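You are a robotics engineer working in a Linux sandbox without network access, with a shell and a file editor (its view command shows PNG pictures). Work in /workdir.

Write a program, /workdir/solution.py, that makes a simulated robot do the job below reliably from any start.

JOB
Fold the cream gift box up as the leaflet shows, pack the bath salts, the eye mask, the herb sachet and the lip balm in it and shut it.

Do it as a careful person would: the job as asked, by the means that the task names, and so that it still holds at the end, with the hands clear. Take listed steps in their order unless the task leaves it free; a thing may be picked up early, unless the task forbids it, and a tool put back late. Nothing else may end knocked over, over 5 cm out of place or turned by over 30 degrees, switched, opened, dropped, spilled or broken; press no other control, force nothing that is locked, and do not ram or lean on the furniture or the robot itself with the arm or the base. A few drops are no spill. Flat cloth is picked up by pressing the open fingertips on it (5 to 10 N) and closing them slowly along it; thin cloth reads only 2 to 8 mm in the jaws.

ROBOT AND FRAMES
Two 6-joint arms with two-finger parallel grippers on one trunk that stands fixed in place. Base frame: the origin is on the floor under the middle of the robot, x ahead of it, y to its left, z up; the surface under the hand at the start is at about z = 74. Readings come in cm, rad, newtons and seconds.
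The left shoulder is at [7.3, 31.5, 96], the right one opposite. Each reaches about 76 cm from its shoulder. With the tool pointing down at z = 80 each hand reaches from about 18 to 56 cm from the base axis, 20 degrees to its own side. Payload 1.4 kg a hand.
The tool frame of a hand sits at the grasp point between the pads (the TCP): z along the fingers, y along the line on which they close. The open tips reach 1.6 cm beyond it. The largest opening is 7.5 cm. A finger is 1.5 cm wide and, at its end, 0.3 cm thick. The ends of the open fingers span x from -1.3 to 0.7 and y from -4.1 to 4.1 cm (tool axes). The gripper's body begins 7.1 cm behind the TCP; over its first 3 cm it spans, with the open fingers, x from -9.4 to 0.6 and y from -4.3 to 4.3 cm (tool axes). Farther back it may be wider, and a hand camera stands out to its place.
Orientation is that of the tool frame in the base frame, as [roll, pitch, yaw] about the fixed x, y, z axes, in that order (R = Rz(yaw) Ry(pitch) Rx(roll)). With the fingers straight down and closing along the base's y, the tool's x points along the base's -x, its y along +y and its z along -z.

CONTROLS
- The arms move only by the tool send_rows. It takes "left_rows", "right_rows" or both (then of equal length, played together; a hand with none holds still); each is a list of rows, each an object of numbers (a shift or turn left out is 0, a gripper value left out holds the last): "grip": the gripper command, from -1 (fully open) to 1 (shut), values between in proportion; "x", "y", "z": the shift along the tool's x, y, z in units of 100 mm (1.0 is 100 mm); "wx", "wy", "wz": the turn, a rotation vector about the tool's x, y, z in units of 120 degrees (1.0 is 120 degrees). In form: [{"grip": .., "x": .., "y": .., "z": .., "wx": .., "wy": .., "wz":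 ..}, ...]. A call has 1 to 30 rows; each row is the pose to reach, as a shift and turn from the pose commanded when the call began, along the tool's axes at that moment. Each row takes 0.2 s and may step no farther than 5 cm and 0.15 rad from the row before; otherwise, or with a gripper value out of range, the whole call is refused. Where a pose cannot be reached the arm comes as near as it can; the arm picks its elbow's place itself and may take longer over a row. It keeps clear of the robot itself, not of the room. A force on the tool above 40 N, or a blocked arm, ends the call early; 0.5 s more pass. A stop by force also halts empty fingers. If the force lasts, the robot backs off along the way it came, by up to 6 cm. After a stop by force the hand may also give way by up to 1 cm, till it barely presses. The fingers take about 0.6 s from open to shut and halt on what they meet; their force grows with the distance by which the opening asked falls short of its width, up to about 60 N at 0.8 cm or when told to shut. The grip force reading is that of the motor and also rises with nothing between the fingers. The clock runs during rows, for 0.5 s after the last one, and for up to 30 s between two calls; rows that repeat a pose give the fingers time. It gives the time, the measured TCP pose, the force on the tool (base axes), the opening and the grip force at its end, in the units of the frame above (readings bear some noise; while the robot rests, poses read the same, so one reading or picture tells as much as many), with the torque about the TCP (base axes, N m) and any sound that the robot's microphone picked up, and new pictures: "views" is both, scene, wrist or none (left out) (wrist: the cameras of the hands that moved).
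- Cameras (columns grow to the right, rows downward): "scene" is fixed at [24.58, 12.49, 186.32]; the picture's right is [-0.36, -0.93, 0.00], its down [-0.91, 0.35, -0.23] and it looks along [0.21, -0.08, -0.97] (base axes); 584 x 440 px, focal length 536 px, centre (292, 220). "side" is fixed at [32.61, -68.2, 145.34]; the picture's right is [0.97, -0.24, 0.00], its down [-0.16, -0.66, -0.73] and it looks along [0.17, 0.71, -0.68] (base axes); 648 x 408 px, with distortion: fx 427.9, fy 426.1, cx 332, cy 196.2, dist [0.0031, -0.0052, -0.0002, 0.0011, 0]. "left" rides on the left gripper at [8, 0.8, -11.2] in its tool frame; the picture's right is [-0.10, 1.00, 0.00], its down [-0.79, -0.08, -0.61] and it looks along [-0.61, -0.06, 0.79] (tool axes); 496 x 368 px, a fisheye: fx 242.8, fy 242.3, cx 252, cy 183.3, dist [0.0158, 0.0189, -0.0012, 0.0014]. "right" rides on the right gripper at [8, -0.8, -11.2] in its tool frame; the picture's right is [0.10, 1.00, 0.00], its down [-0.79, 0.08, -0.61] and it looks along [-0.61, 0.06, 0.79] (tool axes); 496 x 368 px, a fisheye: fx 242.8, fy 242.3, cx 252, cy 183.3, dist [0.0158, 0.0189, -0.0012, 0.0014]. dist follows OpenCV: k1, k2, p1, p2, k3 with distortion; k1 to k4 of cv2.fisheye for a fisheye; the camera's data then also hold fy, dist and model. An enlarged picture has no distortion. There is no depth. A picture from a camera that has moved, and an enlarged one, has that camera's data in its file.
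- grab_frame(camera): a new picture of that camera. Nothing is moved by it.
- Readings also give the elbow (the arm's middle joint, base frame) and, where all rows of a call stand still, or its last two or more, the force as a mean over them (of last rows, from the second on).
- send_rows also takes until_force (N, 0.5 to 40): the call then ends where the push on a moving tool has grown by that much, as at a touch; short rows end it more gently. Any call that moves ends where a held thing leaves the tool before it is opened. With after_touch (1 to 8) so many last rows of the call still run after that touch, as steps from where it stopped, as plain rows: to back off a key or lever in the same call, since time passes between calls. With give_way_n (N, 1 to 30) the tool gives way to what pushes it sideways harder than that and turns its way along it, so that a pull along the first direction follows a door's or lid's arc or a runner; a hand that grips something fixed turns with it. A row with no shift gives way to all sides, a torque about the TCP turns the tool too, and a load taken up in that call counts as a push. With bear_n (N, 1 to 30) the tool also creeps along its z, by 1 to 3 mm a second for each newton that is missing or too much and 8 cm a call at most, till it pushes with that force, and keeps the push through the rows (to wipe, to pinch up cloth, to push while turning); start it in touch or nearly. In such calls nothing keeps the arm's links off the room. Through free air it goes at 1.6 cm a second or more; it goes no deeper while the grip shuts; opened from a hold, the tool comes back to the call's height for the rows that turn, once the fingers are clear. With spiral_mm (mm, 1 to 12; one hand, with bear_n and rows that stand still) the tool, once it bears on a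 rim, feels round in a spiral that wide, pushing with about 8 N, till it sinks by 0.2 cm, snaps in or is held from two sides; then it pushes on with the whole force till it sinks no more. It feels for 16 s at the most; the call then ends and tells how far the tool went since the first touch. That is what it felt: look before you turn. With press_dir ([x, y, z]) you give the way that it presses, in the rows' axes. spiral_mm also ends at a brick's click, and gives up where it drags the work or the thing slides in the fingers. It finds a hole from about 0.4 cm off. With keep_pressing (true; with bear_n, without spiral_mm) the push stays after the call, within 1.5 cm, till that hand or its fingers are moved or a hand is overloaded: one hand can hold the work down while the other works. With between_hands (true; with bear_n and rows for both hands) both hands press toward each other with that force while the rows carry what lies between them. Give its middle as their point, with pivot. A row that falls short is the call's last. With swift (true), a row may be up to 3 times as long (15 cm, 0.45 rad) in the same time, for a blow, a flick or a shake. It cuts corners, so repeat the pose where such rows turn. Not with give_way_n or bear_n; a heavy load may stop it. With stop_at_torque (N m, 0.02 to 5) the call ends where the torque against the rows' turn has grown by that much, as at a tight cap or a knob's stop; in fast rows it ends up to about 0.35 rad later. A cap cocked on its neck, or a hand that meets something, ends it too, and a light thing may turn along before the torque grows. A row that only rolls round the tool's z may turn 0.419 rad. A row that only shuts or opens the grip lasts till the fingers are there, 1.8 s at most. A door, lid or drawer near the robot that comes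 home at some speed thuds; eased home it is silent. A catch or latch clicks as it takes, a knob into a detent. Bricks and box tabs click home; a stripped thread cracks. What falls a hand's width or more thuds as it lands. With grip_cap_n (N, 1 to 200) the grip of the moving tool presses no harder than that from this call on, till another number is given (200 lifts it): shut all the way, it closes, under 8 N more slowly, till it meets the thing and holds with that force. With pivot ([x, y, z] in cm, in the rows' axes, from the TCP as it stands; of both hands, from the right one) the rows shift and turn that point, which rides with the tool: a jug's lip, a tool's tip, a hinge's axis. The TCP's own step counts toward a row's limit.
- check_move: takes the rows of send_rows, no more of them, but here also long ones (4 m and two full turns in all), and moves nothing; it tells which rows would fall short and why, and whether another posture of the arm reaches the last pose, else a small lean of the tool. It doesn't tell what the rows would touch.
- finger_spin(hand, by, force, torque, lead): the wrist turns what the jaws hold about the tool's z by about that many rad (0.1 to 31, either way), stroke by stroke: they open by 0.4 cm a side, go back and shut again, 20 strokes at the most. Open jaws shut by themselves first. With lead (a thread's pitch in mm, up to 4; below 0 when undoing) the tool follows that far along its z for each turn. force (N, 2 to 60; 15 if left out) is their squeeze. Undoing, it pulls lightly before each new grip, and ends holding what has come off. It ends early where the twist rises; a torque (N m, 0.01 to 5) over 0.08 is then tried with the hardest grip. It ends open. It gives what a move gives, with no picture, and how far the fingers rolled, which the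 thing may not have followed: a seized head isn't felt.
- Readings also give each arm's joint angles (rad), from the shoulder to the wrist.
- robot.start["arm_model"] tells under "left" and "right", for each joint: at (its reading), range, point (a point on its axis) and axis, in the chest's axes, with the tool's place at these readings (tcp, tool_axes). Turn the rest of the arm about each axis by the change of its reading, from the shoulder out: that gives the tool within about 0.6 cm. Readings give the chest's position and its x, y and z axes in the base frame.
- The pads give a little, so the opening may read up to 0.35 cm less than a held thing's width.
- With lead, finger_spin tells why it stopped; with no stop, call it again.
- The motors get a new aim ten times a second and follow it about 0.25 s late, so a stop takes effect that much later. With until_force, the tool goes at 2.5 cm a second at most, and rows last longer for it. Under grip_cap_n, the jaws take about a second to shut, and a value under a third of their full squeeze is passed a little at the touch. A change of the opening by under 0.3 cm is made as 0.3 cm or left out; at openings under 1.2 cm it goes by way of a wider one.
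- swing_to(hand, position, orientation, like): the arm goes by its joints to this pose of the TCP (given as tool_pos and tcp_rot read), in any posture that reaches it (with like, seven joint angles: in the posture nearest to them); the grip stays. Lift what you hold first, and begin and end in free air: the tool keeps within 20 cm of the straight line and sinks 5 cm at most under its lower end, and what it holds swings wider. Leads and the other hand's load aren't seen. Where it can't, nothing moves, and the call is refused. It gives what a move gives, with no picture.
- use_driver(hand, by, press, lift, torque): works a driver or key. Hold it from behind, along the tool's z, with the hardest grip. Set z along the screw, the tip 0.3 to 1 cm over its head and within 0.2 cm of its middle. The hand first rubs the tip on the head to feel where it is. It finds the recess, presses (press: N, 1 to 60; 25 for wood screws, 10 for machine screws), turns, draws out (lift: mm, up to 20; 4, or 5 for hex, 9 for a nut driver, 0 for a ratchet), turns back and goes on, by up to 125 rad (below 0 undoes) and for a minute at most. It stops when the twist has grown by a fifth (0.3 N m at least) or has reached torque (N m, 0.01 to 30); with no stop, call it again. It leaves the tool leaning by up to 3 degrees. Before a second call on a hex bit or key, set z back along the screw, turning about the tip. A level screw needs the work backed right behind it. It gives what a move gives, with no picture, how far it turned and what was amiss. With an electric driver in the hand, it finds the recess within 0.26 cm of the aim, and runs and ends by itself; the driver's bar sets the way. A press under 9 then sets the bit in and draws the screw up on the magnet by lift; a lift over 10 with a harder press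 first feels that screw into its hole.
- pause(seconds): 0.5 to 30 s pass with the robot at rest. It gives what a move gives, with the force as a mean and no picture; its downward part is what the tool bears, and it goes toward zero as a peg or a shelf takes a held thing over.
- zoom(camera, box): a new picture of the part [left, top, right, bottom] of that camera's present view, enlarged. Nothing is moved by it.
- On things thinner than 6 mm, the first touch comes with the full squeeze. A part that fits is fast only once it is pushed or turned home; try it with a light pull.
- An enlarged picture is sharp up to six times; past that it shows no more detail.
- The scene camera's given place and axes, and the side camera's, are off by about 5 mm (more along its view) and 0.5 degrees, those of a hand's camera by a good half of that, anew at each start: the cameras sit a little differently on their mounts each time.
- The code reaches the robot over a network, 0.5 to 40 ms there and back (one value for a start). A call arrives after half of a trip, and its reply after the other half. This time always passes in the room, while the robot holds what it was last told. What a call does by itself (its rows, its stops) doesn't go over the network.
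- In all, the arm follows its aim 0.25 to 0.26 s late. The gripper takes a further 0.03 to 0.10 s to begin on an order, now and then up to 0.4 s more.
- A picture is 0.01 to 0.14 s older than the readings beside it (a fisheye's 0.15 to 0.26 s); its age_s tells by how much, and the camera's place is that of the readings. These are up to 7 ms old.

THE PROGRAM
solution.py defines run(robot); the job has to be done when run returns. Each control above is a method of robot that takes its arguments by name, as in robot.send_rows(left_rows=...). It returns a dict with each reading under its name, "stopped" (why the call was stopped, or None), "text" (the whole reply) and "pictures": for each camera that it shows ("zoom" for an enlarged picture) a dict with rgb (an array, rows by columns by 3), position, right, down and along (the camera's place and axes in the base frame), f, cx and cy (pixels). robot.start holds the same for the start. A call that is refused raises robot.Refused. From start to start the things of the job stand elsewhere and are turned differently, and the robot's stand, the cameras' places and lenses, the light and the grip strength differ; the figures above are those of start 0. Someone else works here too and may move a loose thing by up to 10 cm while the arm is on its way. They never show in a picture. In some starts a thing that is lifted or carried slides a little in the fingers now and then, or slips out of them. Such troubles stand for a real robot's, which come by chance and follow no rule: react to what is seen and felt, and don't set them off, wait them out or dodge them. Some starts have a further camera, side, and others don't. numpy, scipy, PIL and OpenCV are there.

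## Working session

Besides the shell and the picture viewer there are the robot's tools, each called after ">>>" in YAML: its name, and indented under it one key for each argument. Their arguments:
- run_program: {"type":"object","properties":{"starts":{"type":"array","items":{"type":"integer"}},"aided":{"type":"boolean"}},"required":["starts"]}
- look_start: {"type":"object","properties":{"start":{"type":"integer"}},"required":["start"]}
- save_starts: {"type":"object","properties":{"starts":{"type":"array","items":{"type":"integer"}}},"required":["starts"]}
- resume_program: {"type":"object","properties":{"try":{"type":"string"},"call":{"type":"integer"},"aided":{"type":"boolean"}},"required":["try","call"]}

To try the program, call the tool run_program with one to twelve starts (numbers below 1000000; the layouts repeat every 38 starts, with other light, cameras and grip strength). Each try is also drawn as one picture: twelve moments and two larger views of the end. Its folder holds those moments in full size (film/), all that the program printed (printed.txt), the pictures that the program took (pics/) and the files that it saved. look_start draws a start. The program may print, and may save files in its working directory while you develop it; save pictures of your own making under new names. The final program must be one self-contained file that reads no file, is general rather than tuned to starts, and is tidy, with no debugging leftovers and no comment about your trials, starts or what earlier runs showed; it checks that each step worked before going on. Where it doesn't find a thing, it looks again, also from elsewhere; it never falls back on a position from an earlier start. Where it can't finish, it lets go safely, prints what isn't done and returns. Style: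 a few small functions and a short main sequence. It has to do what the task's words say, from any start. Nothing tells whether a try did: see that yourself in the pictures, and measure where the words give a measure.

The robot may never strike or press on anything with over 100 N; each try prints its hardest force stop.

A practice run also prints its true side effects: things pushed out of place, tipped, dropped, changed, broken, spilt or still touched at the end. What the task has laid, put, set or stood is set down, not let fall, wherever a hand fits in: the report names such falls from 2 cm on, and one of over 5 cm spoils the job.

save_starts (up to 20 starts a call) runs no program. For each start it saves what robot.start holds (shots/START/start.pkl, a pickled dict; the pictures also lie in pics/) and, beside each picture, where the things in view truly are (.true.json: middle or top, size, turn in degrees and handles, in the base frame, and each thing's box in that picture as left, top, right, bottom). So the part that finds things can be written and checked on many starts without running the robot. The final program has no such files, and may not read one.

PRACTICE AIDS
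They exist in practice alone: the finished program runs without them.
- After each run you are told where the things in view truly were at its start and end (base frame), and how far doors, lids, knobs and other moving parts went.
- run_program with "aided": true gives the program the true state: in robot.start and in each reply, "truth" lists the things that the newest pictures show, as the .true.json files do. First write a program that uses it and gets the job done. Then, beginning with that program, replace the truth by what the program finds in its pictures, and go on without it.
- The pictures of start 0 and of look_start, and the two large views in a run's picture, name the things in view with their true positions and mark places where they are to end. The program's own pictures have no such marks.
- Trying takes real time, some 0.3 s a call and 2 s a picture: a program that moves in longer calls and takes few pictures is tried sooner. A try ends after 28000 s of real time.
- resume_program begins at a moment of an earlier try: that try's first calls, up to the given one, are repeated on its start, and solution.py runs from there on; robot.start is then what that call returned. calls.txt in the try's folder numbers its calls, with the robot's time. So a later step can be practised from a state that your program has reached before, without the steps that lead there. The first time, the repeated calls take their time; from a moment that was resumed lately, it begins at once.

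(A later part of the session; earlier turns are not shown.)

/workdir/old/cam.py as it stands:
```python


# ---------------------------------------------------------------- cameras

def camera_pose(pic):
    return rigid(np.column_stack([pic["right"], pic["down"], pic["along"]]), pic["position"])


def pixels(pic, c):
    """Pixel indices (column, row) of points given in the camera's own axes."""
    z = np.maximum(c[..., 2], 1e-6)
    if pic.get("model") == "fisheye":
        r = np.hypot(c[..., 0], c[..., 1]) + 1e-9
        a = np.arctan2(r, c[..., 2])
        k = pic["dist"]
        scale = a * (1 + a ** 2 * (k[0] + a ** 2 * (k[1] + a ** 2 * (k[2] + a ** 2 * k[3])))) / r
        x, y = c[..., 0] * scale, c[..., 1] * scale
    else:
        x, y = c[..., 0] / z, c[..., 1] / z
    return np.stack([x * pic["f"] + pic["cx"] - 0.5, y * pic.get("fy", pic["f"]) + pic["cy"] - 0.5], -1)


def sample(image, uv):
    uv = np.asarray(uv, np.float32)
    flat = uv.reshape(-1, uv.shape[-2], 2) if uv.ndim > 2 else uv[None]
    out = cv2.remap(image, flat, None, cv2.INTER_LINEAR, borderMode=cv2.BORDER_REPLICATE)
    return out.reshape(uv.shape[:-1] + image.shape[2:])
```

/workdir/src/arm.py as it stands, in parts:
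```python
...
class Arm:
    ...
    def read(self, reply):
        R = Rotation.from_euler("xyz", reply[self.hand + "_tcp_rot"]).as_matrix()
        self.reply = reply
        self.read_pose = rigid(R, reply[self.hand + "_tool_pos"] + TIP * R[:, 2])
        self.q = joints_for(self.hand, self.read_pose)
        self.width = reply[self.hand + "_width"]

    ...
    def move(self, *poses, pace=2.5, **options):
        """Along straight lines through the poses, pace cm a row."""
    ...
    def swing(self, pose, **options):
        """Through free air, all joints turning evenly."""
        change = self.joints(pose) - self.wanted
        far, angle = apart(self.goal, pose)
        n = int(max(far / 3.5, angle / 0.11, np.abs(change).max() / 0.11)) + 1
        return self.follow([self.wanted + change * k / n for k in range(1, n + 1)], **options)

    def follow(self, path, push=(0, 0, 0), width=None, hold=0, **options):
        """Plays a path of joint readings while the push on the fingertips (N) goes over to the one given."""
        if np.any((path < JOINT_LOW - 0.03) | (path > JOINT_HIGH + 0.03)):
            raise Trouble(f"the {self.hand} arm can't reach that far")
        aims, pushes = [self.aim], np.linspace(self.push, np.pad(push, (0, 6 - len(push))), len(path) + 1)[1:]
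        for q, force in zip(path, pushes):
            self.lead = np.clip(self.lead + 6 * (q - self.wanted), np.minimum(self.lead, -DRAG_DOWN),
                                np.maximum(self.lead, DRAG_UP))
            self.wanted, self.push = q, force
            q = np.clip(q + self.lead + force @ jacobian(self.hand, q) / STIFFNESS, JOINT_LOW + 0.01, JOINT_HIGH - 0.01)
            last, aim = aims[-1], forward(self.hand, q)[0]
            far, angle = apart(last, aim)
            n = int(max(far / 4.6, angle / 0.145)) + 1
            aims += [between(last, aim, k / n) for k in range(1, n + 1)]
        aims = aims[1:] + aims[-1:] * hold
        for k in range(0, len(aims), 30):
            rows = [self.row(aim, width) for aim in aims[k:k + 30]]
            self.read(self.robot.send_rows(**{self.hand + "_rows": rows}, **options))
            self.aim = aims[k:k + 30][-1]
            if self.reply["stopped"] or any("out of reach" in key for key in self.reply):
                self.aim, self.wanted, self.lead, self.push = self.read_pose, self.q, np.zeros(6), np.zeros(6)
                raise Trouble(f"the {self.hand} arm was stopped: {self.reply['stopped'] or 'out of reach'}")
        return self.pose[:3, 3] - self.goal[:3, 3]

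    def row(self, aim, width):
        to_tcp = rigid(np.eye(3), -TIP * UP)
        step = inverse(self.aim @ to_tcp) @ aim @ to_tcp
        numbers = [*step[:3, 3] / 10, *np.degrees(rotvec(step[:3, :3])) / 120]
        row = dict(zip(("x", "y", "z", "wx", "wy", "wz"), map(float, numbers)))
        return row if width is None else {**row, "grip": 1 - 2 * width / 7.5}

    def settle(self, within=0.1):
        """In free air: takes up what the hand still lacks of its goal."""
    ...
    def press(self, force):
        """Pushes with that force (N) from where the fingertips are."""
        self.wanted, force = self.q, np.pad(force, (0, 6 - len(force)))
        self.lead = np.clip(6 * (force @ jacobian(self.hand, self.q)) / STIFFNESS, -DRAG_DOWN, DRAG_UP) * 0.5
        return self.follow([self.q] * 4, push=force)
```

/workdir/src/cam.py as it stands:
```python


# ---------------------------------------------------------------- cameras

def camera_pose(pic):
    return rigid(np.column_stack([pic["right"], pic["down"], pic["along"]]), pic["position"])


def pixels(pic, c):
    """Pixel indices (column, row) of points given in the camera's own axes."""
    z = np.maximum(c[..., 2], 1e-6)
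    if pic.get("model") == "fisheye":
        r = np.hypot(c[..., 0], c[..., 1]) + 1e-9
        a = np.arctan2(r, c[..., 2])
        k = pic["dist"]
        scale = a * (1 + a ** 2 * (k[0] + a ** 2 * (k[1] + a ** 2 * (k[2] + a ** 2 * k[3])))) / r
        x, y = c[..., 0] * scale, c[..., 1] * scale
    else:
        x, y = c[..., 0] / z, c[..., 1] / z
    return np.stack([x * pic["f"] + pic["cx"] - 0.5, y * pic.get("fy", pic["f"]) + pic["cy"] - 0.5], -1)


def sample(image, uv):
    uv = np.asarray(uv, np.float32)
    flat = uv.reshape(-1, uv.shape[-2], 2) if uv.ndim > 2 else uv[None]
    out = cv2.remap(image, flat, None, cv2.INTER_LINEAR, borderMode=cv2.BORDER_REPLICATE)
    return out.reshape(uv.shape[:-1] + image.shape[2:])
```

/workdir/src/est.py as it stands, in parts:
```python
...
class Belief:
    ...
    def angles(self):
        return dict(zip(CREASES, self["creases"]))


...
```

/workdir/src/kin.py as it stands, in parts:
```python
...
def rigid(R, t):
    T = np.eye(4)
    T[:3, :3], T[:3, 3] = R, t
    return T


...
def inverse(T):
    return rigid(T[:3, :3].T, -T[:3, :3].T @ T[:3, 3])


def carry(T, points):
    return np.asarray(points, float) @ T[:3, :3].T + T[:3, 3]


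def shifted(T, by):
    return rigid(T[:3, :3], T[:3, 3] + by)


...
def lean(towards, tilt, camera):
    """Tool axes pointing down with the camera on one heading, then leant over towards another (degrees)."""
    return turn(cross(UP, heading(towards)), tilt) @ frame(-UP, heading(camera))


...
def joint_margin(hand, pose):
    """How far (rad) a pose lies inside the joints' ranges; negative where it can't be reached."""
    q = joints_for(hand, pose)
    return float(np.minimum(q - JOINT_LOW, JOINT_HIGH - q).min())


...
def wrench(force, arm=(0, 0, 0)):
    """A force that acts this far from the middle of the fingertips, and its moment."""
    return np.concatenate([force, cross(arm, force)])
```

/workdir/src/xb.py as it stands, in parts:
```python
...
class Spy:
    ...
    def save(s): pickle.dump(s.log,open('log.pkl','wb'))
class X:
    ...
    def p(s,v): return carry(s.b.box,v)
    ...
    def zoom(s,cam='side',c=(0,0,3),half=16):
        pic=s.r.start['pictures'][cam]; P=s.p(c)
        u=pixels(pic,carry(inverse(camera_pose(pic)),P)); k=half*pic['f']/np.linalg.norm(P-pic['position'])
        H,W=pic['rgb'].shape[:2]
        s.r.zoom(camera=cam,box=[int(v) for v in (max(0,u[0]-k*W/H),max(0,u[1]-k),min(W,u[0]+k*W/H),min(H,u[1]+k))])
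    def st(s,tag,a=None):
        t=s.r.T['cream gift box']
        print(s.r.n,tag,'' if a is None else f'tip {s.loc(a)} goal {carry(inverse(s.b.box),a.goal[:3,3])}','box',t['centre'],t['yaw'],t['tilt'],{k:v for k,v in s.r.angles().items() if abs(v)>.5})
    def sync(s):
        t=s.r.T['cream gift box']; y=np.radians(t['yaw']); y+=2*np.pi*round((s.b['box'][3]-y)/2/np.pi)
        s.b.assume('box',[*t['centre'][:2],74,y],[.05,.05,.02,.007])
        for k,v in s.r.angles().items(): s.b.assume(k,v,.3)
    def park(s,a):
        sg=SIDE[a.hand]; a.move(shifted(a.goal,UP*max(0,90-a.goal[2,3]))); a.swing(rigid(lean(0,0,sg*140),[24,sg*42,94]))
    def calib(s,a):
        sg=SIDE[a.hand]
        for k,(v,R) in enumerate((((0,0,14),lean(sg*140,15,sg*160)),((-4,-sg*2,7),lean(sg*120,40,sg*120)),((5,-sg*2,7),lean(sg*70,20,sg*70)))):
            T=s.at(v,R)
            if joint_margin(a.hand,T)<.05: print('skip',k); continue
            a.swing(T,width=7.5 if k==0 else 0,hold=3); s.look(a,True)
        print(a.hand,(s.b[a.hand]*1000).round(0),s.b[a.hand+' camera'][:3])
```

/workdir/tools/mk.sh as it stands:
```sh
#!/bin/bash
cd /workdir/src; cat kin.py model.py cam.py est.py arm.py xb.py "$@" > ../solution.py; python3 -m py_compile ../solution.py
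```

>>> run_program:
  starts: [2]
  aided: true

```text
start 2: the program ran to its end; ended at 153 s after 101 calls; force stops 0; side effects: none; picture: runs/024_start2/film.png
truly, at the start (base frame, cm): cream gift box middle [36.0, -15.1, 74.1], turned -164.0 degrees; bath salts middle [57.3, 29.4, 76.2], turned 161.0 degrees; cream gift box inside top [36.0, -15.3, 74.3], turned -164.0 degrees; eye mask middle [54.1, 22.5, 76.1], turned 156.0 degrees; herb sachet middle [48.6, 8.4, 76.1], turned 155.0 degrees; lip balm middle [51.7, 15.3, 76.2], turned 162.0 degrees; cream gift box right front ear middle [22.4, -8.1, 74.1], turned to -0.0 degrees (shut 90.0, open 0.0); cream gift box front wall middle [33.1, -5.1, 74.1], turned to -0.0 degrees (shut 90.0, open 0.0); cream gift box wall top middle [32.3, -2.5, 74.1], turned to -0.0 degrees (shut 90.0, open 0.0); cream gift box inner wall middle [31.6, 0.2, 74.1], turned to 0.0 degrees (shut 90.0, open 0.0); cream gift box right side middle [25.3, -18.2, 74.1], turned to 0.0 degrees (shut 90.0, open 0.0); cream gift box left front ear middle [43.7, -1.9, 74.1], turned to -0.0 degrees (shut 90.0, open 0.0); cream gift box left side middle [46.7, -12.0, 74.1], turned to 0.0 degrees (shut 90.0, open 0.0); cream gift box right back ear middle [28.2, -28.1, 74.1], turned to 0.0 degrees (shut 90.0, open 0.0); cream gift box back wall middle [38.8, -25.1, 74.1], turned to -0.0 degrees (shut 90.0, open 0.0); cream gift box left back ear middle [49.5, -21.9, 74.1], turned to 0.0 degrees (shut 90.0, open 0.0)
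truly, at the end (base frame, cm): cream gift box middle [36.6, -15.0, 74.2], turned -164.0 degrees; bath salts middle [57.3, 29.4, 76.2], turned 161.0 degrees; cream gift box inside top [36.6, -15.2, 74.3], turned -164.0 degrees; eye mask middle [54.1, 22.5, 76.1], turned 156.0 degrees; herb sachet middle [48.6, 8.4, 76.1], turned 155.0 degrees; lip balm middle [51.7, 15.3, 76.2], turned 162.0 degrees; cream gift box right lid wing middle [32.6, -37.5, 74.2], turned to 0.0 degrees (shut 90.0, open 0.0); cream gift box right back ear middle [28.8, -28.0, 74.2], turned to 0.0 degrees (shut 90.0, open 0.0); cream gift box lid middle [42.2, -34.4, 74.1], turned to 0.0 degrees (shut 90.0, open 0.0); cream gift box lid flap middle [44.8, -43.4, 74.2], turned to 0.1 degrees (shut 90.0, open 0.0); cream gift box back wall middle [39.5, -25.0, 74.2], turned to -0.0 degrees (shut 90.0, open 0.0); cream gift box right side middle [25.9, -18.1, 74.2], turned to 0.0 degrees (shut 90.0, open 0.0); cream gift box left lid wing middle [52.0, -31.9, 74.2], turned to 0.1 degrees (shut 90.0, open 0.0); cream gift box left back ear middle [50.1, -21.8, 74.2], turned to 0.0 degrees (shut 90.0, open 0.0); cream gift box right front ear middle [23.0, -8.0, 74.2], turned to 0.1 degrees (shut 90.0, open 0.0); gift board middle [53.1, 18.8, 74.6], turned 158.0 degrees
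truly, parts that move: cream gift box right front ear turns from 90 (shut) to 0 (open) degrees: -0 at the start, -0 to 0.1 on the way, 0.1 at the end; cream gift box front wall turns from 90 (shut) to 0 (open) degrees: -0 at the start, -0 to 0.1 on the way, 0.1 at the end; cream gift box wall top turns from 90 (shut) to 0 (open) degrees: -0 at the start, -0 to -0 on the way, -0 at the end; cream gift box inner wall turns from 90 (shut) to 0 (open) degrees: 0 at the start, 0 to 0 on the way, -0 at the end; cream gift box right side turns from 90 (shut) to 0 (open) degrees: 0 at the start, 0 to 0 on the way, 0 at the end; cream gift box left front ear turns from 90 (shut) to 0 (open) degrees: -0 at the start, -0 to -0 on the way, 0 at the end; cream gift box left side turns from 90 (shut) to 0 (open) degrees: 0 at the start, 0 to 0 on the way, 0 at the end; cream gift box right back ear turns from 90 (shut) to 0 (open) degrees: 0 at the start, 0 to 0 on the way, 0 at the end
right [  7.  29. -25.  33.  31. -17.] [0.14 0.12 0.05]
side- 24 7.3 margin 0.66 [touch b2.6,-0.1 r-3.8 w7.33 f0 a0.0] [load b2.6,-0.5 r-3.9 w7.28 f0 a0.0] [shut b1.8,-0.5 r-4.2 w6.44 f0 a0.0]
 [5 b1.5,-0.6 r1.8 w6.14 f0 a0.0] [10 b1.4,-0.5 r6.7 w6.12 f0 a0.0] [15 b1.4,-0.4 r11.7 w6.12 f0 a0.0] [20 b1.4,-0.3 r16.5 w5.80 f0 a0.0] [25 b1.4,-0.2 r21.4 w5.78 f0 a0.0] [30 b1.3,-0.2 r26.1 w5.44 f0 a0.0] [35 b1.3,-0.1 r31.3 w5.42 f0 a0.0] [40 b1.3,-0.1 r36.1 w5.08 f0 a0.0] [held b1.3,-0.1 r36.1 w5.08 f0 a0.0] [open b1.1,0.3 r38.5 w7.28 f0 a0.0]
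wing- 24 6.5 margin 0.24 [touch b2.8,-0.1 r-3.9 w6.48 f0 a0.0] [load b2.7,-0.7 r-3.8 w6.43 f0 a0.0] [shut b2.0,-0.7 r-3.9 w5.70 f0 a0.0]
 [5 b1.7,-0.6 r1.3 w5.37 f0 a0.0] [10 b1.7,-0.5 r6.5 w5.37 f0 a0.1] [15 b1.6,-0.4 r11.2 w5.03 f0 a0.1] [20 b1.7,-0.4 r16.0 w5.03 f0 a0.1] [25 b1.6,-0.3 r20.7 w4.71 f0 a0.1] [30 b1.6,-0.3 r26.2 w4.69 f0 a0.1] [35 b1.6,-0.3 r30.5 w4.69 f0 a0.1] [40 b1.7,-0.3 r35.5 w4.33 f0 a0.1] [held b1.7,-0.3 r35.5 w4.33 f0 a0.1] [open b1.4,0.2 r38.9 w7.33 f0 a0.1]
flap 24 6.5 margin 0.7 [touch b2.2,0.1 r-3.1 w6.53 f0 a-0.0] [load b2.0,-0.6 r-0.8 w6.49 f0 a-0.1] [shut b1.3,-0.7 r-0.0 w5.68 f0 a-0.1]
 [5 b1.2,-0.6 r3.1 w5.36 f0 a0.0] [10 b1.3,-0.5 r8.1 w5.36 f0 a0.0] [15 b1.3,-0.4 r12.6 w5.36 f0 a0.0] [20 b1.3,-0.4 r17.5 w5.02 f0 a0.0] [25 b1.4,-0.3 r22.2 w5.02 f0 a0.0] [30 b1.4,-0.3 r26.5 w4.66 f0 a0.0] [35 b1.5,-0.4 r30.5 w4.66 f0 a0.0] [40 b1.4,-0.4 r35.7 w4.28 f0 a0.0] [held b1.4,-0.4 r35.7 w4.28 f0 a0.0] [open b1.3,-0.1 r39.9 w7.26 f0 a0.1]
side- 24 7.3 margin 0.65 [touch b2.5,-0.1 r-3.5 w7.28 f0 a0.0] [load b2.5,-0.6 r-3.5 w7.24 f0 a0.0] [shut b1.8,-0.6 r-3.7 w6.53 f0 a0.0]
 [5 b1.5,-0.6 r1.8 w6.21 f0 a0.0] [10 b1.4,-0.5 r7.0 w6.19 f0 a0.0] [15 b1.3,-0.4 r11.7 w5.87 f0 a0.0] [20 b1.4,-0.3 r17.0 w5.87 f0 a0.0] [25 b1.3,-0.2 r21.7 w5.53 f0 a0.0] [30 b1.3,-0.2 r26.6 w5.51 f0 a0.0] [35 b1.3,-0.2 r31.4 w5.51 f0 a0.0] [40 b1.3,-0.2 r36.2 w5.15 f0 a0.0] [45 b1.4,-0.3 r41.5 w5.13 f0 a0.0] [50 b1.5,-0.3 r46.6 w5.13 f0 a0.0] [held b1.5,-0.3 r46.6 w5.13 f0 a0.0] [open b0.8,0.2 r48.9 w7.31 f0 a0.0]
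101 end  box [36.6, -15.0, 74.2] -164.0 0 {}
```

```bash
cd /workdir && for r in 012 013 014 015; do echo == $r; cat runs/${r}_*/printed.txt | cut -c1-520 | head -12; done; cat src/e2.py | head -40
```

```text
== 012
left [-10.   9.  -3.  16.  -6. -23.] [ 0.14  0.28 -0.35]
right [ -2.  -8.  18. -11.   1.  -0.] [-0.25  0.21 -0.44]
flat45 0.73
  down [0.72 0.11] 0.0  hover [0.61 0.23] 0.0  in [0.07 0.25] 0.0  push [-0.01  0.24] 0.0
  0.1 [-0.11  0.42] 0.0  0.2 [-0.34  0.8 ] 0.0  0.35 [-0.38  1.01] 0.0  0.5 [-0.36  1.13] 0.0  0.8 [-0.49  1.35] 0.0  out [1.6  1.15] 0.0
flat25 0.91
  down [ 0.68 -0.03] 0.0  hover [0.57 0.15] 0.0  in [0.12 0.02] 0.0  push [ 0.1 -0. ] 0.0
  0.1 [0.1  0.12] 0.0  0.2 [-0.48  0.67] 0.0  0.35 [-0.56  0.73] 0.0  0.5 [-0.6   0.93] 0.0  0.8 [-0.6   1.25] 0.0  out [1.57 1.18] 0.0
flat0 0.96
  down [ 0.7  -0.16] 0.0  hover [ 0.64 -0.08] 0.0  in [ 0.24 -0.12] -0.0  push [ 0.22 -0.15] 0.0
  0.1 [ 0.22 -0.1 ] 0.0  0.2 [0.22 0.  ] 1.1  0.35 [0.22 0.16] 3.1  0.5 [0.18 0.29] 4.8  0.8 [-0.71  0.79] 0.6  out [1.24 1.31] 0.6
edge0 0.57
== 013
left [-10.   9.  -4.  16.  -6. -23.] [ 0.14  0.3  -0.34]
right [ -1.  -8.  18. -11.   1.  -0.] [-0.25  0.24 -0.46]
  down [ 0.8  -0.11] 0.0  hover [ 0.65 -0.01] 0.0  in [ 0.28 -0.04] 0.0  push [ 0.11 -0.12] -0.0[43.5, -2.7, 74.2]
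  2 [ 0.12 -0.07] 0.0  4 [0.11 0.14] 2.3  6 [0.09 0.28] 4.5  9 [0.04 0.53] 8.1  12 [0.02 0.64] 9.7  15 [-0.03  0.84] 12.3  20 [-2.49  1.44] 0.0  out [1.61 2.3 ] 0.0
  down [ 0.55 -0.14] 0.0  hover [ 0.62 -0.02] 0.0  in [ 0.28 -0.04] 0.0  push [ 0.   -0.07] -0.0[43.5, -2.7, 74.2]
  2 [0.01 0.08] 1.2  4 [-0.    0.12] 1.9  6 [-0.04  0.37] 5.4  9 [-0.12  0.66] 9.3  12 [-0.15  0.8 ] 11.4  15 [-0.2   1.01] 14.5  20 [-0.29  1.27] 18.3  25 [-4.84  2.22] 3.4  out [1.4  2.42] 3.4
== 014
left [-10.   9.  -4.  17.  -5. -22.] [ 0.14  0.29 -0.34]
right [ -2.  -8.  18. -10.   1.  -2.] [-0.25  0.21 -0.44]
margin 0.5279883246033976
  down [-11.18  13.9   -0.16] 0.0 0.0  hover [-11.38  13.62   0.03] 0.0 0.0  in [-11.45  13.1    0.19] -0.0 0.0  push [-11.14  10.72   0.23] 0.0 -0.0
  5 [-11.36  10.24   1.34] 0.0 -0.0  10 [-11.1   10.19   1.46] 0.0 0.0  20 [-10.96  10.14   2.1 ] 0.0 0.0  30 [-11.16   9.9    3.28] 0.0 0.0  40 [-10.74   9.76   3.65] 0.0 0.0  out [-11.23  14.49   3.27] 0.0 0.0
margin 0.6147548954046055
  11 [-11.89  10.95   0.59] 0.0 0.0  9 [-11.99   8.99   0.6 ] 0.0 0.0  8 [-12.1    7.92   0.46] 0.0 0.0  7 [-12.15   6.89   0.49] 0.0 0.0  6.3 [-12.05   6.19   0.52] 0.0 0.0
  20 [-11.51   6.4    1.02] 0.0 0.0  45 [-11.21   6.32   2.3 ] 0.0 0.0  free [-16.06   6.56   2.16] 0.0 0.0
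  60 [-10.94   3.     3.11] 0.1 0.0  back [-12.79   2.9    1.19] 0.1 0.0
  90 [-9.23  3.06  3.72] 0.1 0.0  back [-12.73   3.02   1.17] 0.1 0.0
  110 [-7.75  2.99  3.46] 0.1 0.0  back [-12.91   2.89   1.4 ] 0.1 0.0
  125 [-6.93  3.    3.1 ] 0.1 0.0  back [-12.68   2.94   1.42] 0.1 0.0
== 015
left [-10.   9.  -3.  16.  -6. -23.] [ 0.15  0.28 -0.34]
right [ -1.  -9.  18. -11.   1.  -3.] [-0.25  0.22 -0.45]
margin 0.5221062531707887
  down [-11.45  14.1   -0.18] 0.0 0.0  in [-11.2   13.22  -0.08] -0.0 0.0  push [-11.2   13.08  -0.02] -0.0 0.0
  5 [-11.22  13.06   0.14] 0.7 0.0  10 [-11.23  12.99   0.85] 8.3 0.0  20 [-11.23  12.78   1.86] 18.7 0.0  30 [-10.71  10.18   2.96] 4.4 -0.0  40 [-10.87   9.85   3.58] 4.4 -0.0  out [-11.27  14.47   3.39] 4.4 0.0
margin 0.614714516294377
  11 [-11.81  12.58   0.12] -0.0 0.0  9 [-11.81   8.76   0.36] 2.9 -0.0  8 [-11.97   7.98   0.36] 3.7 -0.0  7 [-11.83   6.86   0.42] 3.7 -0.0  6.3 [-11.87   6.21   0.41] 3.7 -0.0
  20 [-11.77   6.32   1.22] 3.7 -0.0  45 [-11.28   6.33   2.39] 3.7 0.0  free [-15.93   6.36   2.17] 3.7 0.0
  60 [-10.92   3.03   3.24] 3.7 0.0  back [-12.83   2.92   1.45] 3.7 0.0
  90 [-9.08  3.01  3.65] 3.7 0.0  back [-12.67   2.91   1.42] 3.7 0.0
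  110 [-7.67  2.98  3.53] 3.7 0.0  back [-12.67   2.95   0.92] 3.7 0.0
  125 [-6.93  2.95  3.05] 3.7 0.0  back [-12.71   2.85   1.25] 3.7 0.0
def run(robot):
    x=X(robot); L,R=x.L,x.R
    x.park(R); x.calib(L); x.park(L); x.calib(R)
    R.swing(x.at((0,30,8),lean(-90,20,-90))); x.look(R)
    x.park(R); x.zoom('scene',(0,25,0),12)
    RL=lean(110,42,110)
    L.swing(x.at((0,17,6),RL)); L.move(x.at((0,17,1.5),RL)); L.settle(); L.move(x.at((0,17,0.2),RL),pace=.5)
    L.press([0,0,-20]); x.sync()
    az=np.degrees(x.b['box'][3])+90
    E=31.62
    for name,RR,w,F in (('flat0',lean(az,0,az-90),0,6),('flat0',lean(az,0,az-90),0,10)):
        off=RR[:,1]*np.sign(RR[:,1]@x.d((0,1,0)))*w/2
        at=lambda y,z: shifted(x.at((0,E+y,z),RR),-off)
        loc=lambda: (carry(inverse(x.b.box),R.pose[:3,3]+off)-[0,E,0])[1:]
        ang=lambda: x.r.angles().get('flap')
        out=lambda t: print(' ',t,loc(),ang(),end='')
        R.swing(at(1,4),width=w); R.move(at(.6,.8)); R.settle(.05)
        R.move(at(.6,-.2),pace=.3); out('down'); z0=loc()[1]
        R.move(at(.6,z0+.12),pace=.3); R.settle(.05); out('hover')
        R.move(at(-.1,z0+.08),pace=.15); out('in'); y0=loc()[0]
        R.move(at(y0,z0),*[at(y0,z0)]*5,pace=.1,push=x.d((0,-F,-1))); out('push'); print(x.r.T['cream gift box']['centre'])
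        for a in (2,4,6,9,12,15,20,25):
            r=np.radians(a)
            R.move(at(y0-4*(1-np.cos(r)),z0+4*np.sin(r)),pace=.05,push=x.d((0,-F,0))); out(a)
            if ang()<a-12: break
        R.move(at(1.5,2),pace=.5); out('out'); print()
        R.move(at(2,4))
        if ang()>4: break
    def arc(a,r): return at(-4+r*np.cos(np.radians(a)),z0+r*np.sin(np.radians(a)))
    if ang()>4:
        RR=lean(az,40,az-90)
        R.move(at(1,2)); R.move(at(.8,.2)); R.settle(.05); R.move(at(-.7,.15),pace=.2); out('under'); print()
        for A in (20,40,60,90,110,130):
            R.move(*[arc(a,3.2) for a in range(10,A+1,5)]); out(A)
            R.move(*[arc(a,3.2) for a in range(A,4,-5)]); out('back'); print()
        x.r.pause(seconds=20); out('20s')
    x.r.save()
```

```bash
cd /workdir && python3 - <<'E'
a=open('src/arm.py').read()
a=a.replace('''        aims = aims[1:] + aims[-1:] * hold
        for k in range(0, len(aims), 30):
            rows = [self.row(aim, width) for aim in aims[k:k + 30]]''','''        widths = np.interp(np.arange(len(aims) - 1 + hold), [0, max(len(aims) - 2, 1e-6)], np.resize(width or 0, 2))
        aims = aims[1:] + aims[-1:] * hold
        for k in range(0, len(aims), 30):
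            rows = [self.row(aim, None if width is None else w) for aim, w in zip(aims[k:k + 30], widths[k:])]''')
a=a.replace('"grip": 1 - 2 * width / 7.5}','"grip": float(1 - 2 * width / 7.5)}')
open('src/arm.py','w').write(a)
E
cat > src/e7.py <<'E'
def run(robot):
    x=X(robot); L,R=x.L,x.R
    x.park(L); x.calib(R)
    x.park(R)
    for name,H,O,Ln,cam,N,F,w0,top in (('side-',(-8.65,3,.3),(-1,0,0),4.85,90,26,13,7.4,45),('wing-',(-8.2,21.5,.3),(-1,0,0),4.02,90,26,10,7.0,45),('side-',(-8.65,3,.3),(-1,0,0),4.85,90,26,13,7.4,50),('wing-',(-8.2,21.5,.3),(-1,0,0),4.02,90,26,13,7.0,45)):
        x.zoom('scene',H,9)
        x.sync(); az=np.degrees(x.b['box'][3]); out=x.d(O); oaz=np.degrees(np.arctan2(out[1],out[0])); H0=H; H=x.p(H)
        def pose(b,roll,w):
            Rm=lean(oaz,-roll,az+cam); o=Rm[:,1]*np.sign(Rm[:,1]@out)
            return rigid(Rm,H-b*out+o*w/2),o
        def state():
            T=R.pose; o=T[:3,1]*np.sign(T[:3,1]@out)
            return T[:3,3]-o*R.width/2,np.degrees(np.arcsin(o[2]))
        ang=lambda: x.r.angles().get(name)
        def show(t):
            B,roll=state()
            print(f' [{t} b{(H-B)@out:.1f} r{roll:.1f} w{R.width:.2f} f{R.reply["right_finger_force"]:.0f} a{ang()}]',end='')
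        w=w0; a0=ang(); b=w-Ln*np.cos(np.radians(a0))-.6; r1=-3.2
        if a0>30: continue
        T,o=pose(b,r1,w); print(name,N,F,'margin',round(joint_margin('right',T),2),end='')
        try:
            R.swing(shifted(T,[0,0,5]),width=w); R.move(shifted(T,[0,0,.7])); R.settle(.05)
            R.move(T,pace=.3,push=[0,0,-1]); show('touch')
            R.move(T,T,T,push=wrench([0,0,-N],-o*w*.3)); show('load')
            for k in range(5):
                b-=.3; w-=.5; r1+=.7; T,o=pose(b,r1,w)
                R.move(T,T,push=wrench([0,0,-N],-o*w*.5),width=(w+.25,w),grip_cap_n=F); show('shut')
                if R.reply["right_finger_force"]>.7*F: break
            print(); b+=(R.width-w)*.6
            for d in range(5,top+1,5):
                w=R.width; T,o=pose(b,r1+d,w); a0=ang()
                R.move(T,pace=.3,width=w-.8,push=wrench([0,0,-N],-o*w/2)+wrench([0,0,.22*min(30,1.3*d)],o*w/2)); show(d)
                if ang()<=a0 or R.width<3: break
            else: x.r.pause(seconds=5); show('held')
            R.move(T,T,T,push=[0,0,0],width=7.3); show('open'); print()
        except Trouble as e: print(e)
        R.move(shifted(R.pose,[0,0,8])); x.park(R)
    x.zoom('scene',(0,0,0),17); x.st('end')
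    x.r.save()
E
tools/mk.sh e7.py
```

```text
(no output)
```

>>> run_program:
  starts: [2]
  aided: true

```text
start 2: the program ran to its end; ended at 108 s after 85 calls; force stops 0; side effects: none; picture: runs/025_start2/film.png
truly, at the start (base frame, cm): cream gift box middle [36.0, -15.1, 74.1], turned -164.0 degrees; bath salts middle [57.3, 29.4, 76.2], turned 161.0 degrees; cream gift box inside top [36.0, -15.3, 74.3], turned -164.0 degrees; eye mask middle [54.1, 22.5, 76.1], turned 156.0 degrees; herb sachet middle [48.6, 8.4, 76.1], turned 155.0 degrees; lip balm middle [51.7, 15.3, 76.2], turned 162.0 degrees; cream gift box right front ear middle [22.4, -8.1, 74.1], turned to -0.0 degrees (shut 90.0, open 0.0); cream gift box front wall middle [33.1, -5.1, 74.1], turned to -0.0 degrees (shut 90.0, open 0.0); cream gift box wall top middle [32.3, -2.5, 74.1], turned to -0.0 degrees (shut 90.0, open 0.0); cream gift box inner wall middle [31.6, 0.2, 74.1], turned to 0.0 degrees (shut 90.0, open 0.0); cream gift box right side middle [25.3, -18.2, 74.1], turned to 0.0 degrees (shut 90.0, open 0.0); cream gift box left front ear middle [43.7, -1.9, 74.1], turned to -0.0 degrees (shut 90.0, open 0.0); cream gift box left side middle [46.7, -12.0, 74.1], turned to 0.0 degrees (shut 90.0, open 0.0); cream gift box right back ear middle [28.2, -28.1, 74.1], turned to 0.0 degrees (shut 90.0, open 0.0); cream gift box back wall middle [38.8, -25.1, 74.1], turned to -0.0 degrees (shut 90.0, open 0.0); cream gift box left back ear middle [49.5, -21.9, 74.1], turned to 0.0 degrees (shut 90.0, open 0.0)
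truly, at the end (base frame, cm): cream gift box middle [35.6, -15.2, 74.2], turned -164.0 degrees; bath salts middle [57.3, 29.4, 76.2], turned 161.0 degrees; cream gift box inside top [35.7, -15.3, 74.3], turned -164.0 degrees; eye mask middle [54.1, 22.5, 76.1], turned 156.0 degrees; herb sachet middle [48.6, 8.4, 76.1], turned 155.0 degrees; lip balm middle [51.7, 15.3, 76.2], turned 162.0 degrees; cream gift box right lid wing middle [31.5, -37.7, 74.2], turned to 0.0 degrees (shut 90.0, open 0.0); cream gift box right back ear middle [27.7, -28.1, 74.2], turned to 0.0 degrees (shut 90.0, open 0.0); cream gift box lid middle [41.1, -34.6, 74.1], turned to 0.0 degrees (shut 90.0, open 0.0); cream gift box lid flap middle [43.7, -43.7, 74.2], turned to 0.1 degrees (shut 90.0, open 0.0); cream gift box back wall middle [38.4, -25.2, 74.2], turned to -0.0 degrees (shut 90.0, open 0.0); cream gift box right side middle [24.9, -18.2, 74.2], turned to 0.0 degrees (shut 90.0, open 0.0); cream gift box left lid wing middle [50.9, -32.2, 74.3], turned to 5.3 degrees (shut 90.0, open 0.0); cream gift box left back ear middle [49.1, -22.1, 74.3], turned to 0.0 degrees (shut 90.0, open 0.0); cream gift box right front ear middle [22.1, -8.1, 74.2], turned to 0.0 degrees (shut 90.0, open 0.0); cream gift box left side middle [46.3, -12.2, 74.3], turned to 4.3 degrees (shut 90.0, open 0.0)
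truly, parts that move: cream gift box right front ear turns from 90 (shut) to 0 (open) degrees: -0 at the start, -0 to -0 on the way, 0 at the end; cream gift box front wall turns from 90 (shut) to 0 (open) degrees: -0 at the start, -0 to -0 on the way, 0 at the end; cream gift box wall top turns from 90 (shut) to 0 (open) degrees: -0 at the start, -0 to -0 on the way, -0 at the end; cream gift box inner wall turns from 90 (shut) to 0 (open) degrees: 0 at the start, 0 to 0 on the way, -0 at the end; cream gift box right side turns from 90 (shut) to 0 (open) degrees: 0 at the start, 0 to 0 on the way, 0 at the end; cream gift box left front ear turns from 90 (shut) to 0 (open) degrees: -0 at the start, -0 to -0 on the way, 0 at the end; cream gift box left side turns from 90 (shut) to 0 (open) degrees: 0 at the start, 0 to 19.7 on the way, 4.3 at the end; cream gift box right back ear turns from 90 (shut) to 0 (open) degrees: 0 at the start, 0 to 0 on the way, 0 at the end
right [  7.  29. -26.  33.  31. -19.] [0.15 0.11 0.05]
side- 26 13 margin 0.65 [touch b2.2 r-3.5 w7.43 f0 a0.0] [load b2.2 r-3.7 w7.40 f0 a0.0] [shut b1.9 r-2.4 w7.06 f0 a0.0] [shut b1.5 r-2.1 w6.49 f0 a0.0] [shut b1.5 r-1.5 w6.07 f0 a0.0] [shut b1.5 r-1.0 w5.93 f9 a0.8]
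 [5 b1.4 r4.0 w5.92 f8 a7.0] [10 b1.2 r8.8 w5.15 f0 a0.0] [open b1.6 r10.4 w7.24 f0 a0.0]
wing- 26 10 margin 0.24 [touch b2.8 r-3.2 w7.24 f0 a0.0] [load b2.9 r-3.3 w7.21 f0 a0.0] [shut b2.2 r-2.1 w6.56 f0 a0.1] [shut b2.1 r-1.9 w5.95 f0 a0.1] [shut b2.2 r-1.8 w5.68 f17 a0.6]
 [5 b1.9 r3.2 w5.46 f11 a7.5] [10 b1.9 r8.8 w5.41 f8 a15.0] [15 b1.9 r13.5 w4.59 f0 a1.7] [open b2.1 r15.7 w7.28 f0 a1.7]
side- 26 13 margin 0.65 [touch b2.3 r-3.8 w7.28 f0 a0.0] [load b2.4 r-4.0 w7.24 f0 a0.0] [shut b1.9 r-2.5 w6.92 f0 a0.0] [shut b1.6 r-2.1 w6.36 f3 a0.0] [shut b1.6 r-1.7 w6.04 f0 a0.1] [shut b1.6 r-1.6 w5.98 f15 a0.3]
 [5 b1.6 r3.7 w5.97 f14 a7.0] [10 b1.5 r9.1 w5.93 f11 a13.7] [15 b1.5 r14.0 w5.88 f8 a19.7] [20 b1.3 r19.2 w5.19 f0 a4.3] [open b1.4 r21.2 w7.29 f0 a4.3]
wing- 26 13 margin 0.24 [touch b2.5 r-3.7 w6.89 f0 a1.7] [load b2.8 r-4.1 w6.85 f0 a1.7] [shut b2.3 r-2.4 w6.53 f0 a1.7] [shut b2.2 r-2.4 w6.02 f0 a1.7] [shut b2.2 r-2.2 w5.70 f14 a2.2]
 [5 b2.2 r2.9 w5.68 f13 a9.4] [10 b2.2 r8.3 w5.63 f10 a17.1] [15 b1.9 r13.2 w5.08 f0 a5.3] [open b2.5 r14.1 w7.28 f0 a5.3]
85 end  box [35.6, -15.2, 74.2] -164.0 0 {'wing-': 5.3, 'side-': 4.3}
```

```bash
cd /workdir
cat > src/e7.py <<'E'
def run(robot):
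    x=X(robot); L,R=x.L,x.R
    x.park(R); x.calib(L); x.park(L); x.calib(R)
    x.park(R)
    for name,H,O,Ln,cam,N,w0,top in (('side-',(-8.65,3,.3),(-1,0,0),4.85,90,26,7.5,50),('wing-',(-8.2,21.5,.3),(-1,0,0),4.02,90,26,7.3,50),('side-',(-8.65,3,.3),(-1,0,0),4.85,90,26,7.5,50)):
        x.zoom('scene',H,9)
        x.sync(); az=np.degrees(x.b['box'][3]); out=x.d(O); oaz=np.degrees(np.arctan2(out[1],out[0])); H0=H; H=x.p(H)
        def pose(b,roll,w):
            Rm=lean(oaz,-roll,az+cam); o=Rm[:,1]*np.sign(Rm[:,1]@out)
            return rigid(Rm,H-b*out+o*w/2),o
        def state():
            T=R.pose; o=T[:3,1]*np.sign(T[:3,1]@out)
            return T[:3,3]-o*R.width/2,np.degrees(np.arcsin(o[2]))
        ang=lambda: x.r.angles().get(name)
        def show(t):
            B,roll=state()
            print(f' [{t} b{(H-B)@out:.1f} r{roll:.1f} w{R.width:.2f} f{R.reply["right_finger_force"]:.0f} a{ang()}]',end='')
        w=w0; a0=ang(); b=w-Ln*np.cos(np.radians(a0))-.4; r1=-2.5
        if a0>15: continue
        T,o=pose(b,r1,w); print(name,N,'margin',round(joint_margin('right',T),2),end='')
        try:
            R.swing(shifted(T,[0,0,5]),width=w); R.move(shifted(T,[0,0,.7])); R.settle(.05)
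            R.move(T,pace=.3,push=[0,0,-1]); show('touch')
            R.move(T,T,T,push=wrench([0,0,-N],-o*w*.3)); show('load')
            for k in range(5):
                b-=.15; w-=.35; r1+=.6; T,o=pose(b,r1,w)
                R.move(T,T,push=wrench([0,0,-N],-o*w*.5),width=w); show('shut')
                if R.reply["right_finger_force"]>9: break
            print()
            for d in range(8,top+1,8):
                w-=.33; b-=.15; T,o=pose(b,r1+d,w+.2); a0=ang()
                R.move(T,pace=.4,width=w,push=wrench([0,0,-N],-o*w/2)+wrench([0,0,.22*min(30,1.3*d)],o*w/2)); show(d)
                if ang()<=a0 or R.width<3: break
            else: x.r.pause(seconds=3); show('held')
            R.move(T,T,T,push=[0,0,0],width=7.3); show('open'); print()
        except Trouble as e: print(e)
        R.move(shifted(R.pose,[0,0,8])); x.park(R)
    x.zoom('scene',(0,0,0),17); x.sync()
    RL=lean(115,40,115)
    L.swing(x.at((-2,-3,6),RL),width=0); L.move(x.at((-2,-3,1.5),RL)); L.settle(); L.move(x.at((-2,-3,0.2),RL),pace=.5)
    L.press([0,0,-25]); x.sync()
    az=np.degrees(x.b['box'][3])+90; s=-1; RR=lean(az,25,az)
    at=lambda r,z: x.at((s*(8.65+r),4,z),RR)
    ang=lambda: x.r.angles().get('side-')
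    out=lambda t: print(' ',t,ang(),end='')
    def arc(a,r): return at(r*np.cos(np.radians(a))+.4*np.sin(np.radians(a)),.15+r*np.sin(np.radians(a)))
    if ang()>20:
        R.swing(at(7,7),width=0); R.move(at(6,.8))
        for A,t in ((75,0),(95,0),(115,0),(135,0),(135,5),(135,15),(155,0)):
            a0=max(10,int(ang())-35)
            R.move(*[arc(a,3.6) for a in range(a0,A+1,5)]); out(A)
            if t: x.r.pause(seconds=t)
            R.move(*[arc(a,3.6) for a in range(A,max(9,A-70),-5)]); out('back'); print()
        x.r.pause(seconds=20); out('20s'); print()
        R.move(shifted(R.goal,x.d((s*2,0,0)))); R.move(shifted(R.goal,[0,0,8]))
    x.park(R); x.zoom('scene',(0,0,0),17); x.st('end')
    x.r.save()
E
tools/mk.sh e7.py
```

```text
(no output)
```

>>> run_program:
  starts: [2]
  aided: true

```text
start 2: the program ran to its end; ended at 108 s after 80 calls; force stops 0; side effects: gift box is still touched; picture: runs/026_start2/film.png
truly, at the start (base frame, cm): cream gift box middle [36.0, -15.1, 74.1], turned -164.0 degrees; bath salts middle [57.3, 29.4, 76.2], turned 161.0 degrees; cream gift box inside top [36.0, -15.3, 74.3], turned -164.0 degrees; eye mask middle [54.1, 22.5, 76.1], turned 156.0 degrees; herb sachet middle [48.6, 8.4, 76.1], turned 155.0 degrees; lip balm middle [51.7, 15.3, 76.2], turned 162.0 degrees; cream gift box right front ear middle [22.4, -8.1, 74.1], turned to -0.0 degrees (shut 90.0, open 0.0); cream gift box front wall middle [33.1, -5.1, 74.1], turned to -0.0 degrees (shut 90.0, open 0.0); cream gift box wall top middle [32.3, -2.5, 74.1], turned to -0.0 degrees (shut 90.0, open 0.0); cream gift box inner wall middle [31.6, 0.2, 74.1], turned to 0.0 degrees (shut 90.0, open 0.0); cream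 gift box right side middle [25.3, -18.2, 74.1], turned to 0.0 degrees (shut 90.0, open 0.0); cream gift box left front ear middle [43.7, -1.9, 74.1], turned to -0.0 degrees (shut 90.0, open 0.0); cream gift box left side middle [46.7, -12.0, 74.1], turned to 0.0 degrees (shut 90.0, open 0.0); cream gift box right back ear middle [28.2, -28.1, 74.1], turned to 0.0 degrees (shut 90.0, open 0.0); cream gift box back wall middle [38.8, -25.1, 74.1], turned to -0.0 degrees (shut 90.0, open 0.0); cream gift box left back ear middle [49.5, -21.9, 74.1], turned to 0.0 degrees (shut 90.0, open 0.0)
truly, at the end (base frame, cm): cream gift box middle [35.0, -15.6, 74.1], turned -164.0 degrees; bath salts middle [57.3, 29.4, 76.2], turned 161.0 degrees; cream gift box inside top [35.0, -15.8, 74.3], turned -164.0 degrees; eye mask middle [54.1, 22.5, 76.1], turned 156.0 degrees; herb sachet middle [48.6, 8.4, 76.1], turned 155.0 degrees; lip balm middle [51.7, 15.3, 76.2], turned 162.0 degrees; cream gift box front wall middle [32.2, -5.7, 74.2], turned to 0.1 degrees (shut 90.0, open 0.0); cream gift box wall top middle [31.4, -3.0, 74.2], turned to -0.0 degrees (shut 90.0, open 0.0); cream gift box left side middle [45.7, -12.6, 74.2], turned to 0.0 degrees (shut 90.0, open 0.0); cream gift box left front ear middle [42.8, -2.5, 74.2], turned to 0.0 degrees (shut 90.0, open 0.0); cream gift box inner wall middle [30.7, -0.3, 74.2], turned to -0.0 degrees (shut 90.0, open 0.0); cream gift box right side middle [24.2, -18.6, 74.2], turned to 0.0 degrees (shut 90.0, open 0.0); cream gift box right front ear middle [21.4, -8.5, 74.2], turned to 0.0 degrees (shut 90.0, open 0.0); cream gift box back wall middle [37.8, -25.6, 74.1], turned to 0.0 degrees (shut 90.0, open 0.0); cream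 gift box left back ear middle [48.4, -22.6, 74.2], turned to 0.1 degrees (shut 90.0, open 0.0); cream gift box right back ear middle [27.1, -28.6, 74.2], turned to 0.0 degrees (shut 90.0, open 0.0)
truly, parts that move: cream gift box right front ear turns from 90 (shut) to 0 (open) degrees: -0 at the start, -0 to -0 on the way, 0 at the end; cream gift box front wall turns from 90 (shut) to 0 (open) degrees: -0 at the start, -0 to 0.1 on the way, 0.1 at the end; cream gift box wall top turns from 90 (shut) to 0 (open) degrees: -0 at the start, -0 to -0 on the way, -0 at the end; cream gift box inner wall turns from 90 (shut) to 0 (open) degrees: 0 at the start, 0 to 0 on the way, -0 at the end; cream gift box right side turns from 90 (shut) to 0 (open) degrees: 0 at the start, 0 to 0 on the way, 0 at the end; cream gift box left front ear turns from 90 (shut) to 0 (open) degrees: -0 at the start, -0 to -0 on the way, 0 at the end; cream gift box left side turns from 90 (shut) to 0 (open) degrees: 0 at the start, 0 to 11.9 on the way, 0 at the end; cream gift box right back ear turns from 90 (shut) to 0 (open) degrees: 0 at the start, 0 to 0 on the way, 0 at the end
skip 0
left [-16.  -4.  18.   4. -13.  93.] [ 0.03 -0.05 -0.14]
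right [  6.  26. -21.  31.  34. -22.] [0.13 0.13 0.07]
side- 26 margin 0.66 [touch b2.5 r-2.8 w7.50 f0 a0.0] [load b2.7 r-3.1 w7.46 f0 a0.0] [shut b2.2 r-1.6 w7.16 f0 a0.0] [shut b2.2 r-1.6 w6.83 f0 a0.0] [shut b2.2 r-1.3 w6.49 f3 a0.8] [shut b2.0 r-0.2 w6.27 f11 a2.1]
 [8 b1.8 r7.3 w5.97 f12 a11.9] [16 b1.5 r15.9 w5.42 f0 a0.0] [open b1.5 r18.2 w7.33 f0 a0.0]
wing- 26 margin 0.23 [touch b3.3 r-2.7 w7.33 f0 a0.0] [load b3.3 r-2.6 w7.28 f0 a0.0] [shut b3.0 r-2.0 w6.95 f0 a0.1] [shut b3.0 r-1.7 w6.61 f3 a0.8] [shut b2.8 r-0.6 w6.39 f11 a2.7]
 [8 b2.6 r6.9 w6.05 f9 a14.2] [16 b2.3 r15.3 w5.53 f0 a0.0] [open b2.3 r17.0 w7.31 f0 a0.1]
side- 26 margin 0.66 [touch b2.5 r-2.8 w7.33 f0 a0.0] [load b2.5 r-2.9 w7.28 f0 a0.0] [shut b2.5 r-2.1 w7.29 f0 a0.0] [shut b2.2 r-1.7 w6.77 f0 a0.0] [shut b2.2 r-1.1 w6.54 f4 a1.0] [shut b2.0 r-0.5 w6.31 f10 a1.8]
 [8 b1.8 r7.7 w5.92 f6 a11.8] [16 b1.5 r15.7 w5.37 f0 a0.0] [open b1.6 r17.8 w7.26 f0 a0.0]
80 end  box [35.0, -15.6, 74.1] -164.0 0 {}
```

```bash
cd /workdir && cat > src/e8.py <<'E'
def run(robot):
    x=X(robot); L,R=x.L,x.R
    x.park(R); x.calib(L); x.park(L); x.calib(R)
    x.park(R); x.zoom('scene',(-3,0,0),12); x.sync()
    RL=lean(115,40,115)
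    L.swing(x.at((3,-3,6),RL),width=0); L.move(x.at((3,-3,1.5),RL)); L.settle(); L.move(x.at((3,-3,0.2),RL),pace=.5)
    s=-1; Y=4; out=x.d((s,0,0)); L.press(np.array([0,0,-27])+4*out); x.sync()
    az=np.degrees(x.b['box'][3]); RR=lean(np.degrees(np.arctan2(out[1],out[0])),6,az+90); o=RR[:,1]*np.sign(RR[:,1]@out)
    at=lambda r,z,w=7.5: shifted(x.at((s*(8.65+r),Y,z),RR),-o*w/2)
    def loc():
        T=R.pose; p=carry(inverse(x.b.box),T[:3,3]+T[:3,1]*np.sign(T[:3,1]@out)*R.width/2); return np.array([s*p[0]-8.65,p[2]])
    ang=lambda: x.r.angles().get('side-')
    show=lambda t: print(' ',t,loc(),ang(),end='')
    R.swing(at(6,5),width=7.5)
    for cycle,(F,tops) in enumerate(((10,(4,8,12,15,17)),(12,(8,14,20,26,32,38,44)),(12,(8,14,20,26,32,38,44)))):
        a0=ang(); x.sync()
        R.move(at(5.5,.8)); R.settle(.05)
        R.move(at(5.4,0),pace=.3,push=[0,0,-2]); show('down'); z0=loc()[1]
        R.move(at(4.95,z0),pace=.2,push=-3*out+[0,0,-2]); show('in')
        R.move(*[at(4.95,z0)]*5,push=-F*out+[0,0,-2]); show('push'); r1,z1=loc(); print(); err=0
        for a in tops:
            if a<=a0+2: continue
            r=np.radians(a); z=z1+.1+4.85*(np.sin(r)-np.sin(np.radians(a0))); last=ang()
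            R.move(at(r1-4.85*(1-np.cos(r)),z+err),pace=.15,push=-F*out); show(a); err+=.7*(z-loc()[1])
            if ang()<last-1: break
        else:
            if cycle: break
            x.r.pause(seconds=10); show('held')
        R.move(shifted(R.goal,out*1.5),pace=.4); show('out'); print()
    print()
    def arc(a):
        r=np.interp(a,[40,90],[4.6,3.8]); t=np.radians(a)
        return at(r*np.cos(t)+.15*np.sin(t),.15+r*np.sin(t)-.15*np.cos(t),np.interp(a,[40,130],[7.5,3]))
    wid=lambda a: np.interp(a,[40,130],[7.5,3])
    if ang()>30:
        a0=45
        for A,t in ((70,0),(90,0),(110,0),(130,0),(130,5),(130,15),(150,0)):
            R.move(*[arc(a) for a in range(a0,A+1,5)],push=-7*out*np.sin(np.radians(A))+[0,0,7*np.cos(np.radians(A))],width=(wid(a0),wid(A))); show(A)
            if t: x.r.pause(seconds=t)
            a0=A-55
            R.move(*[arc(max(a,40)) for a in range(A,a0-1,-5)],width=(wid(A),wid(a0))); show('back'); print(); a0=max(a0,40)
        for t in (2,5,20): x.r.pause(seconds=t); show(t)
    R.move(shifted(R.goal,[0,0,8]))
    x.park(R); x.zoom('scene',(0,0,0),17); x.st('end')
    x.r.save()
E
tools/mk.sh e8.py
```

```text
(no output)
```

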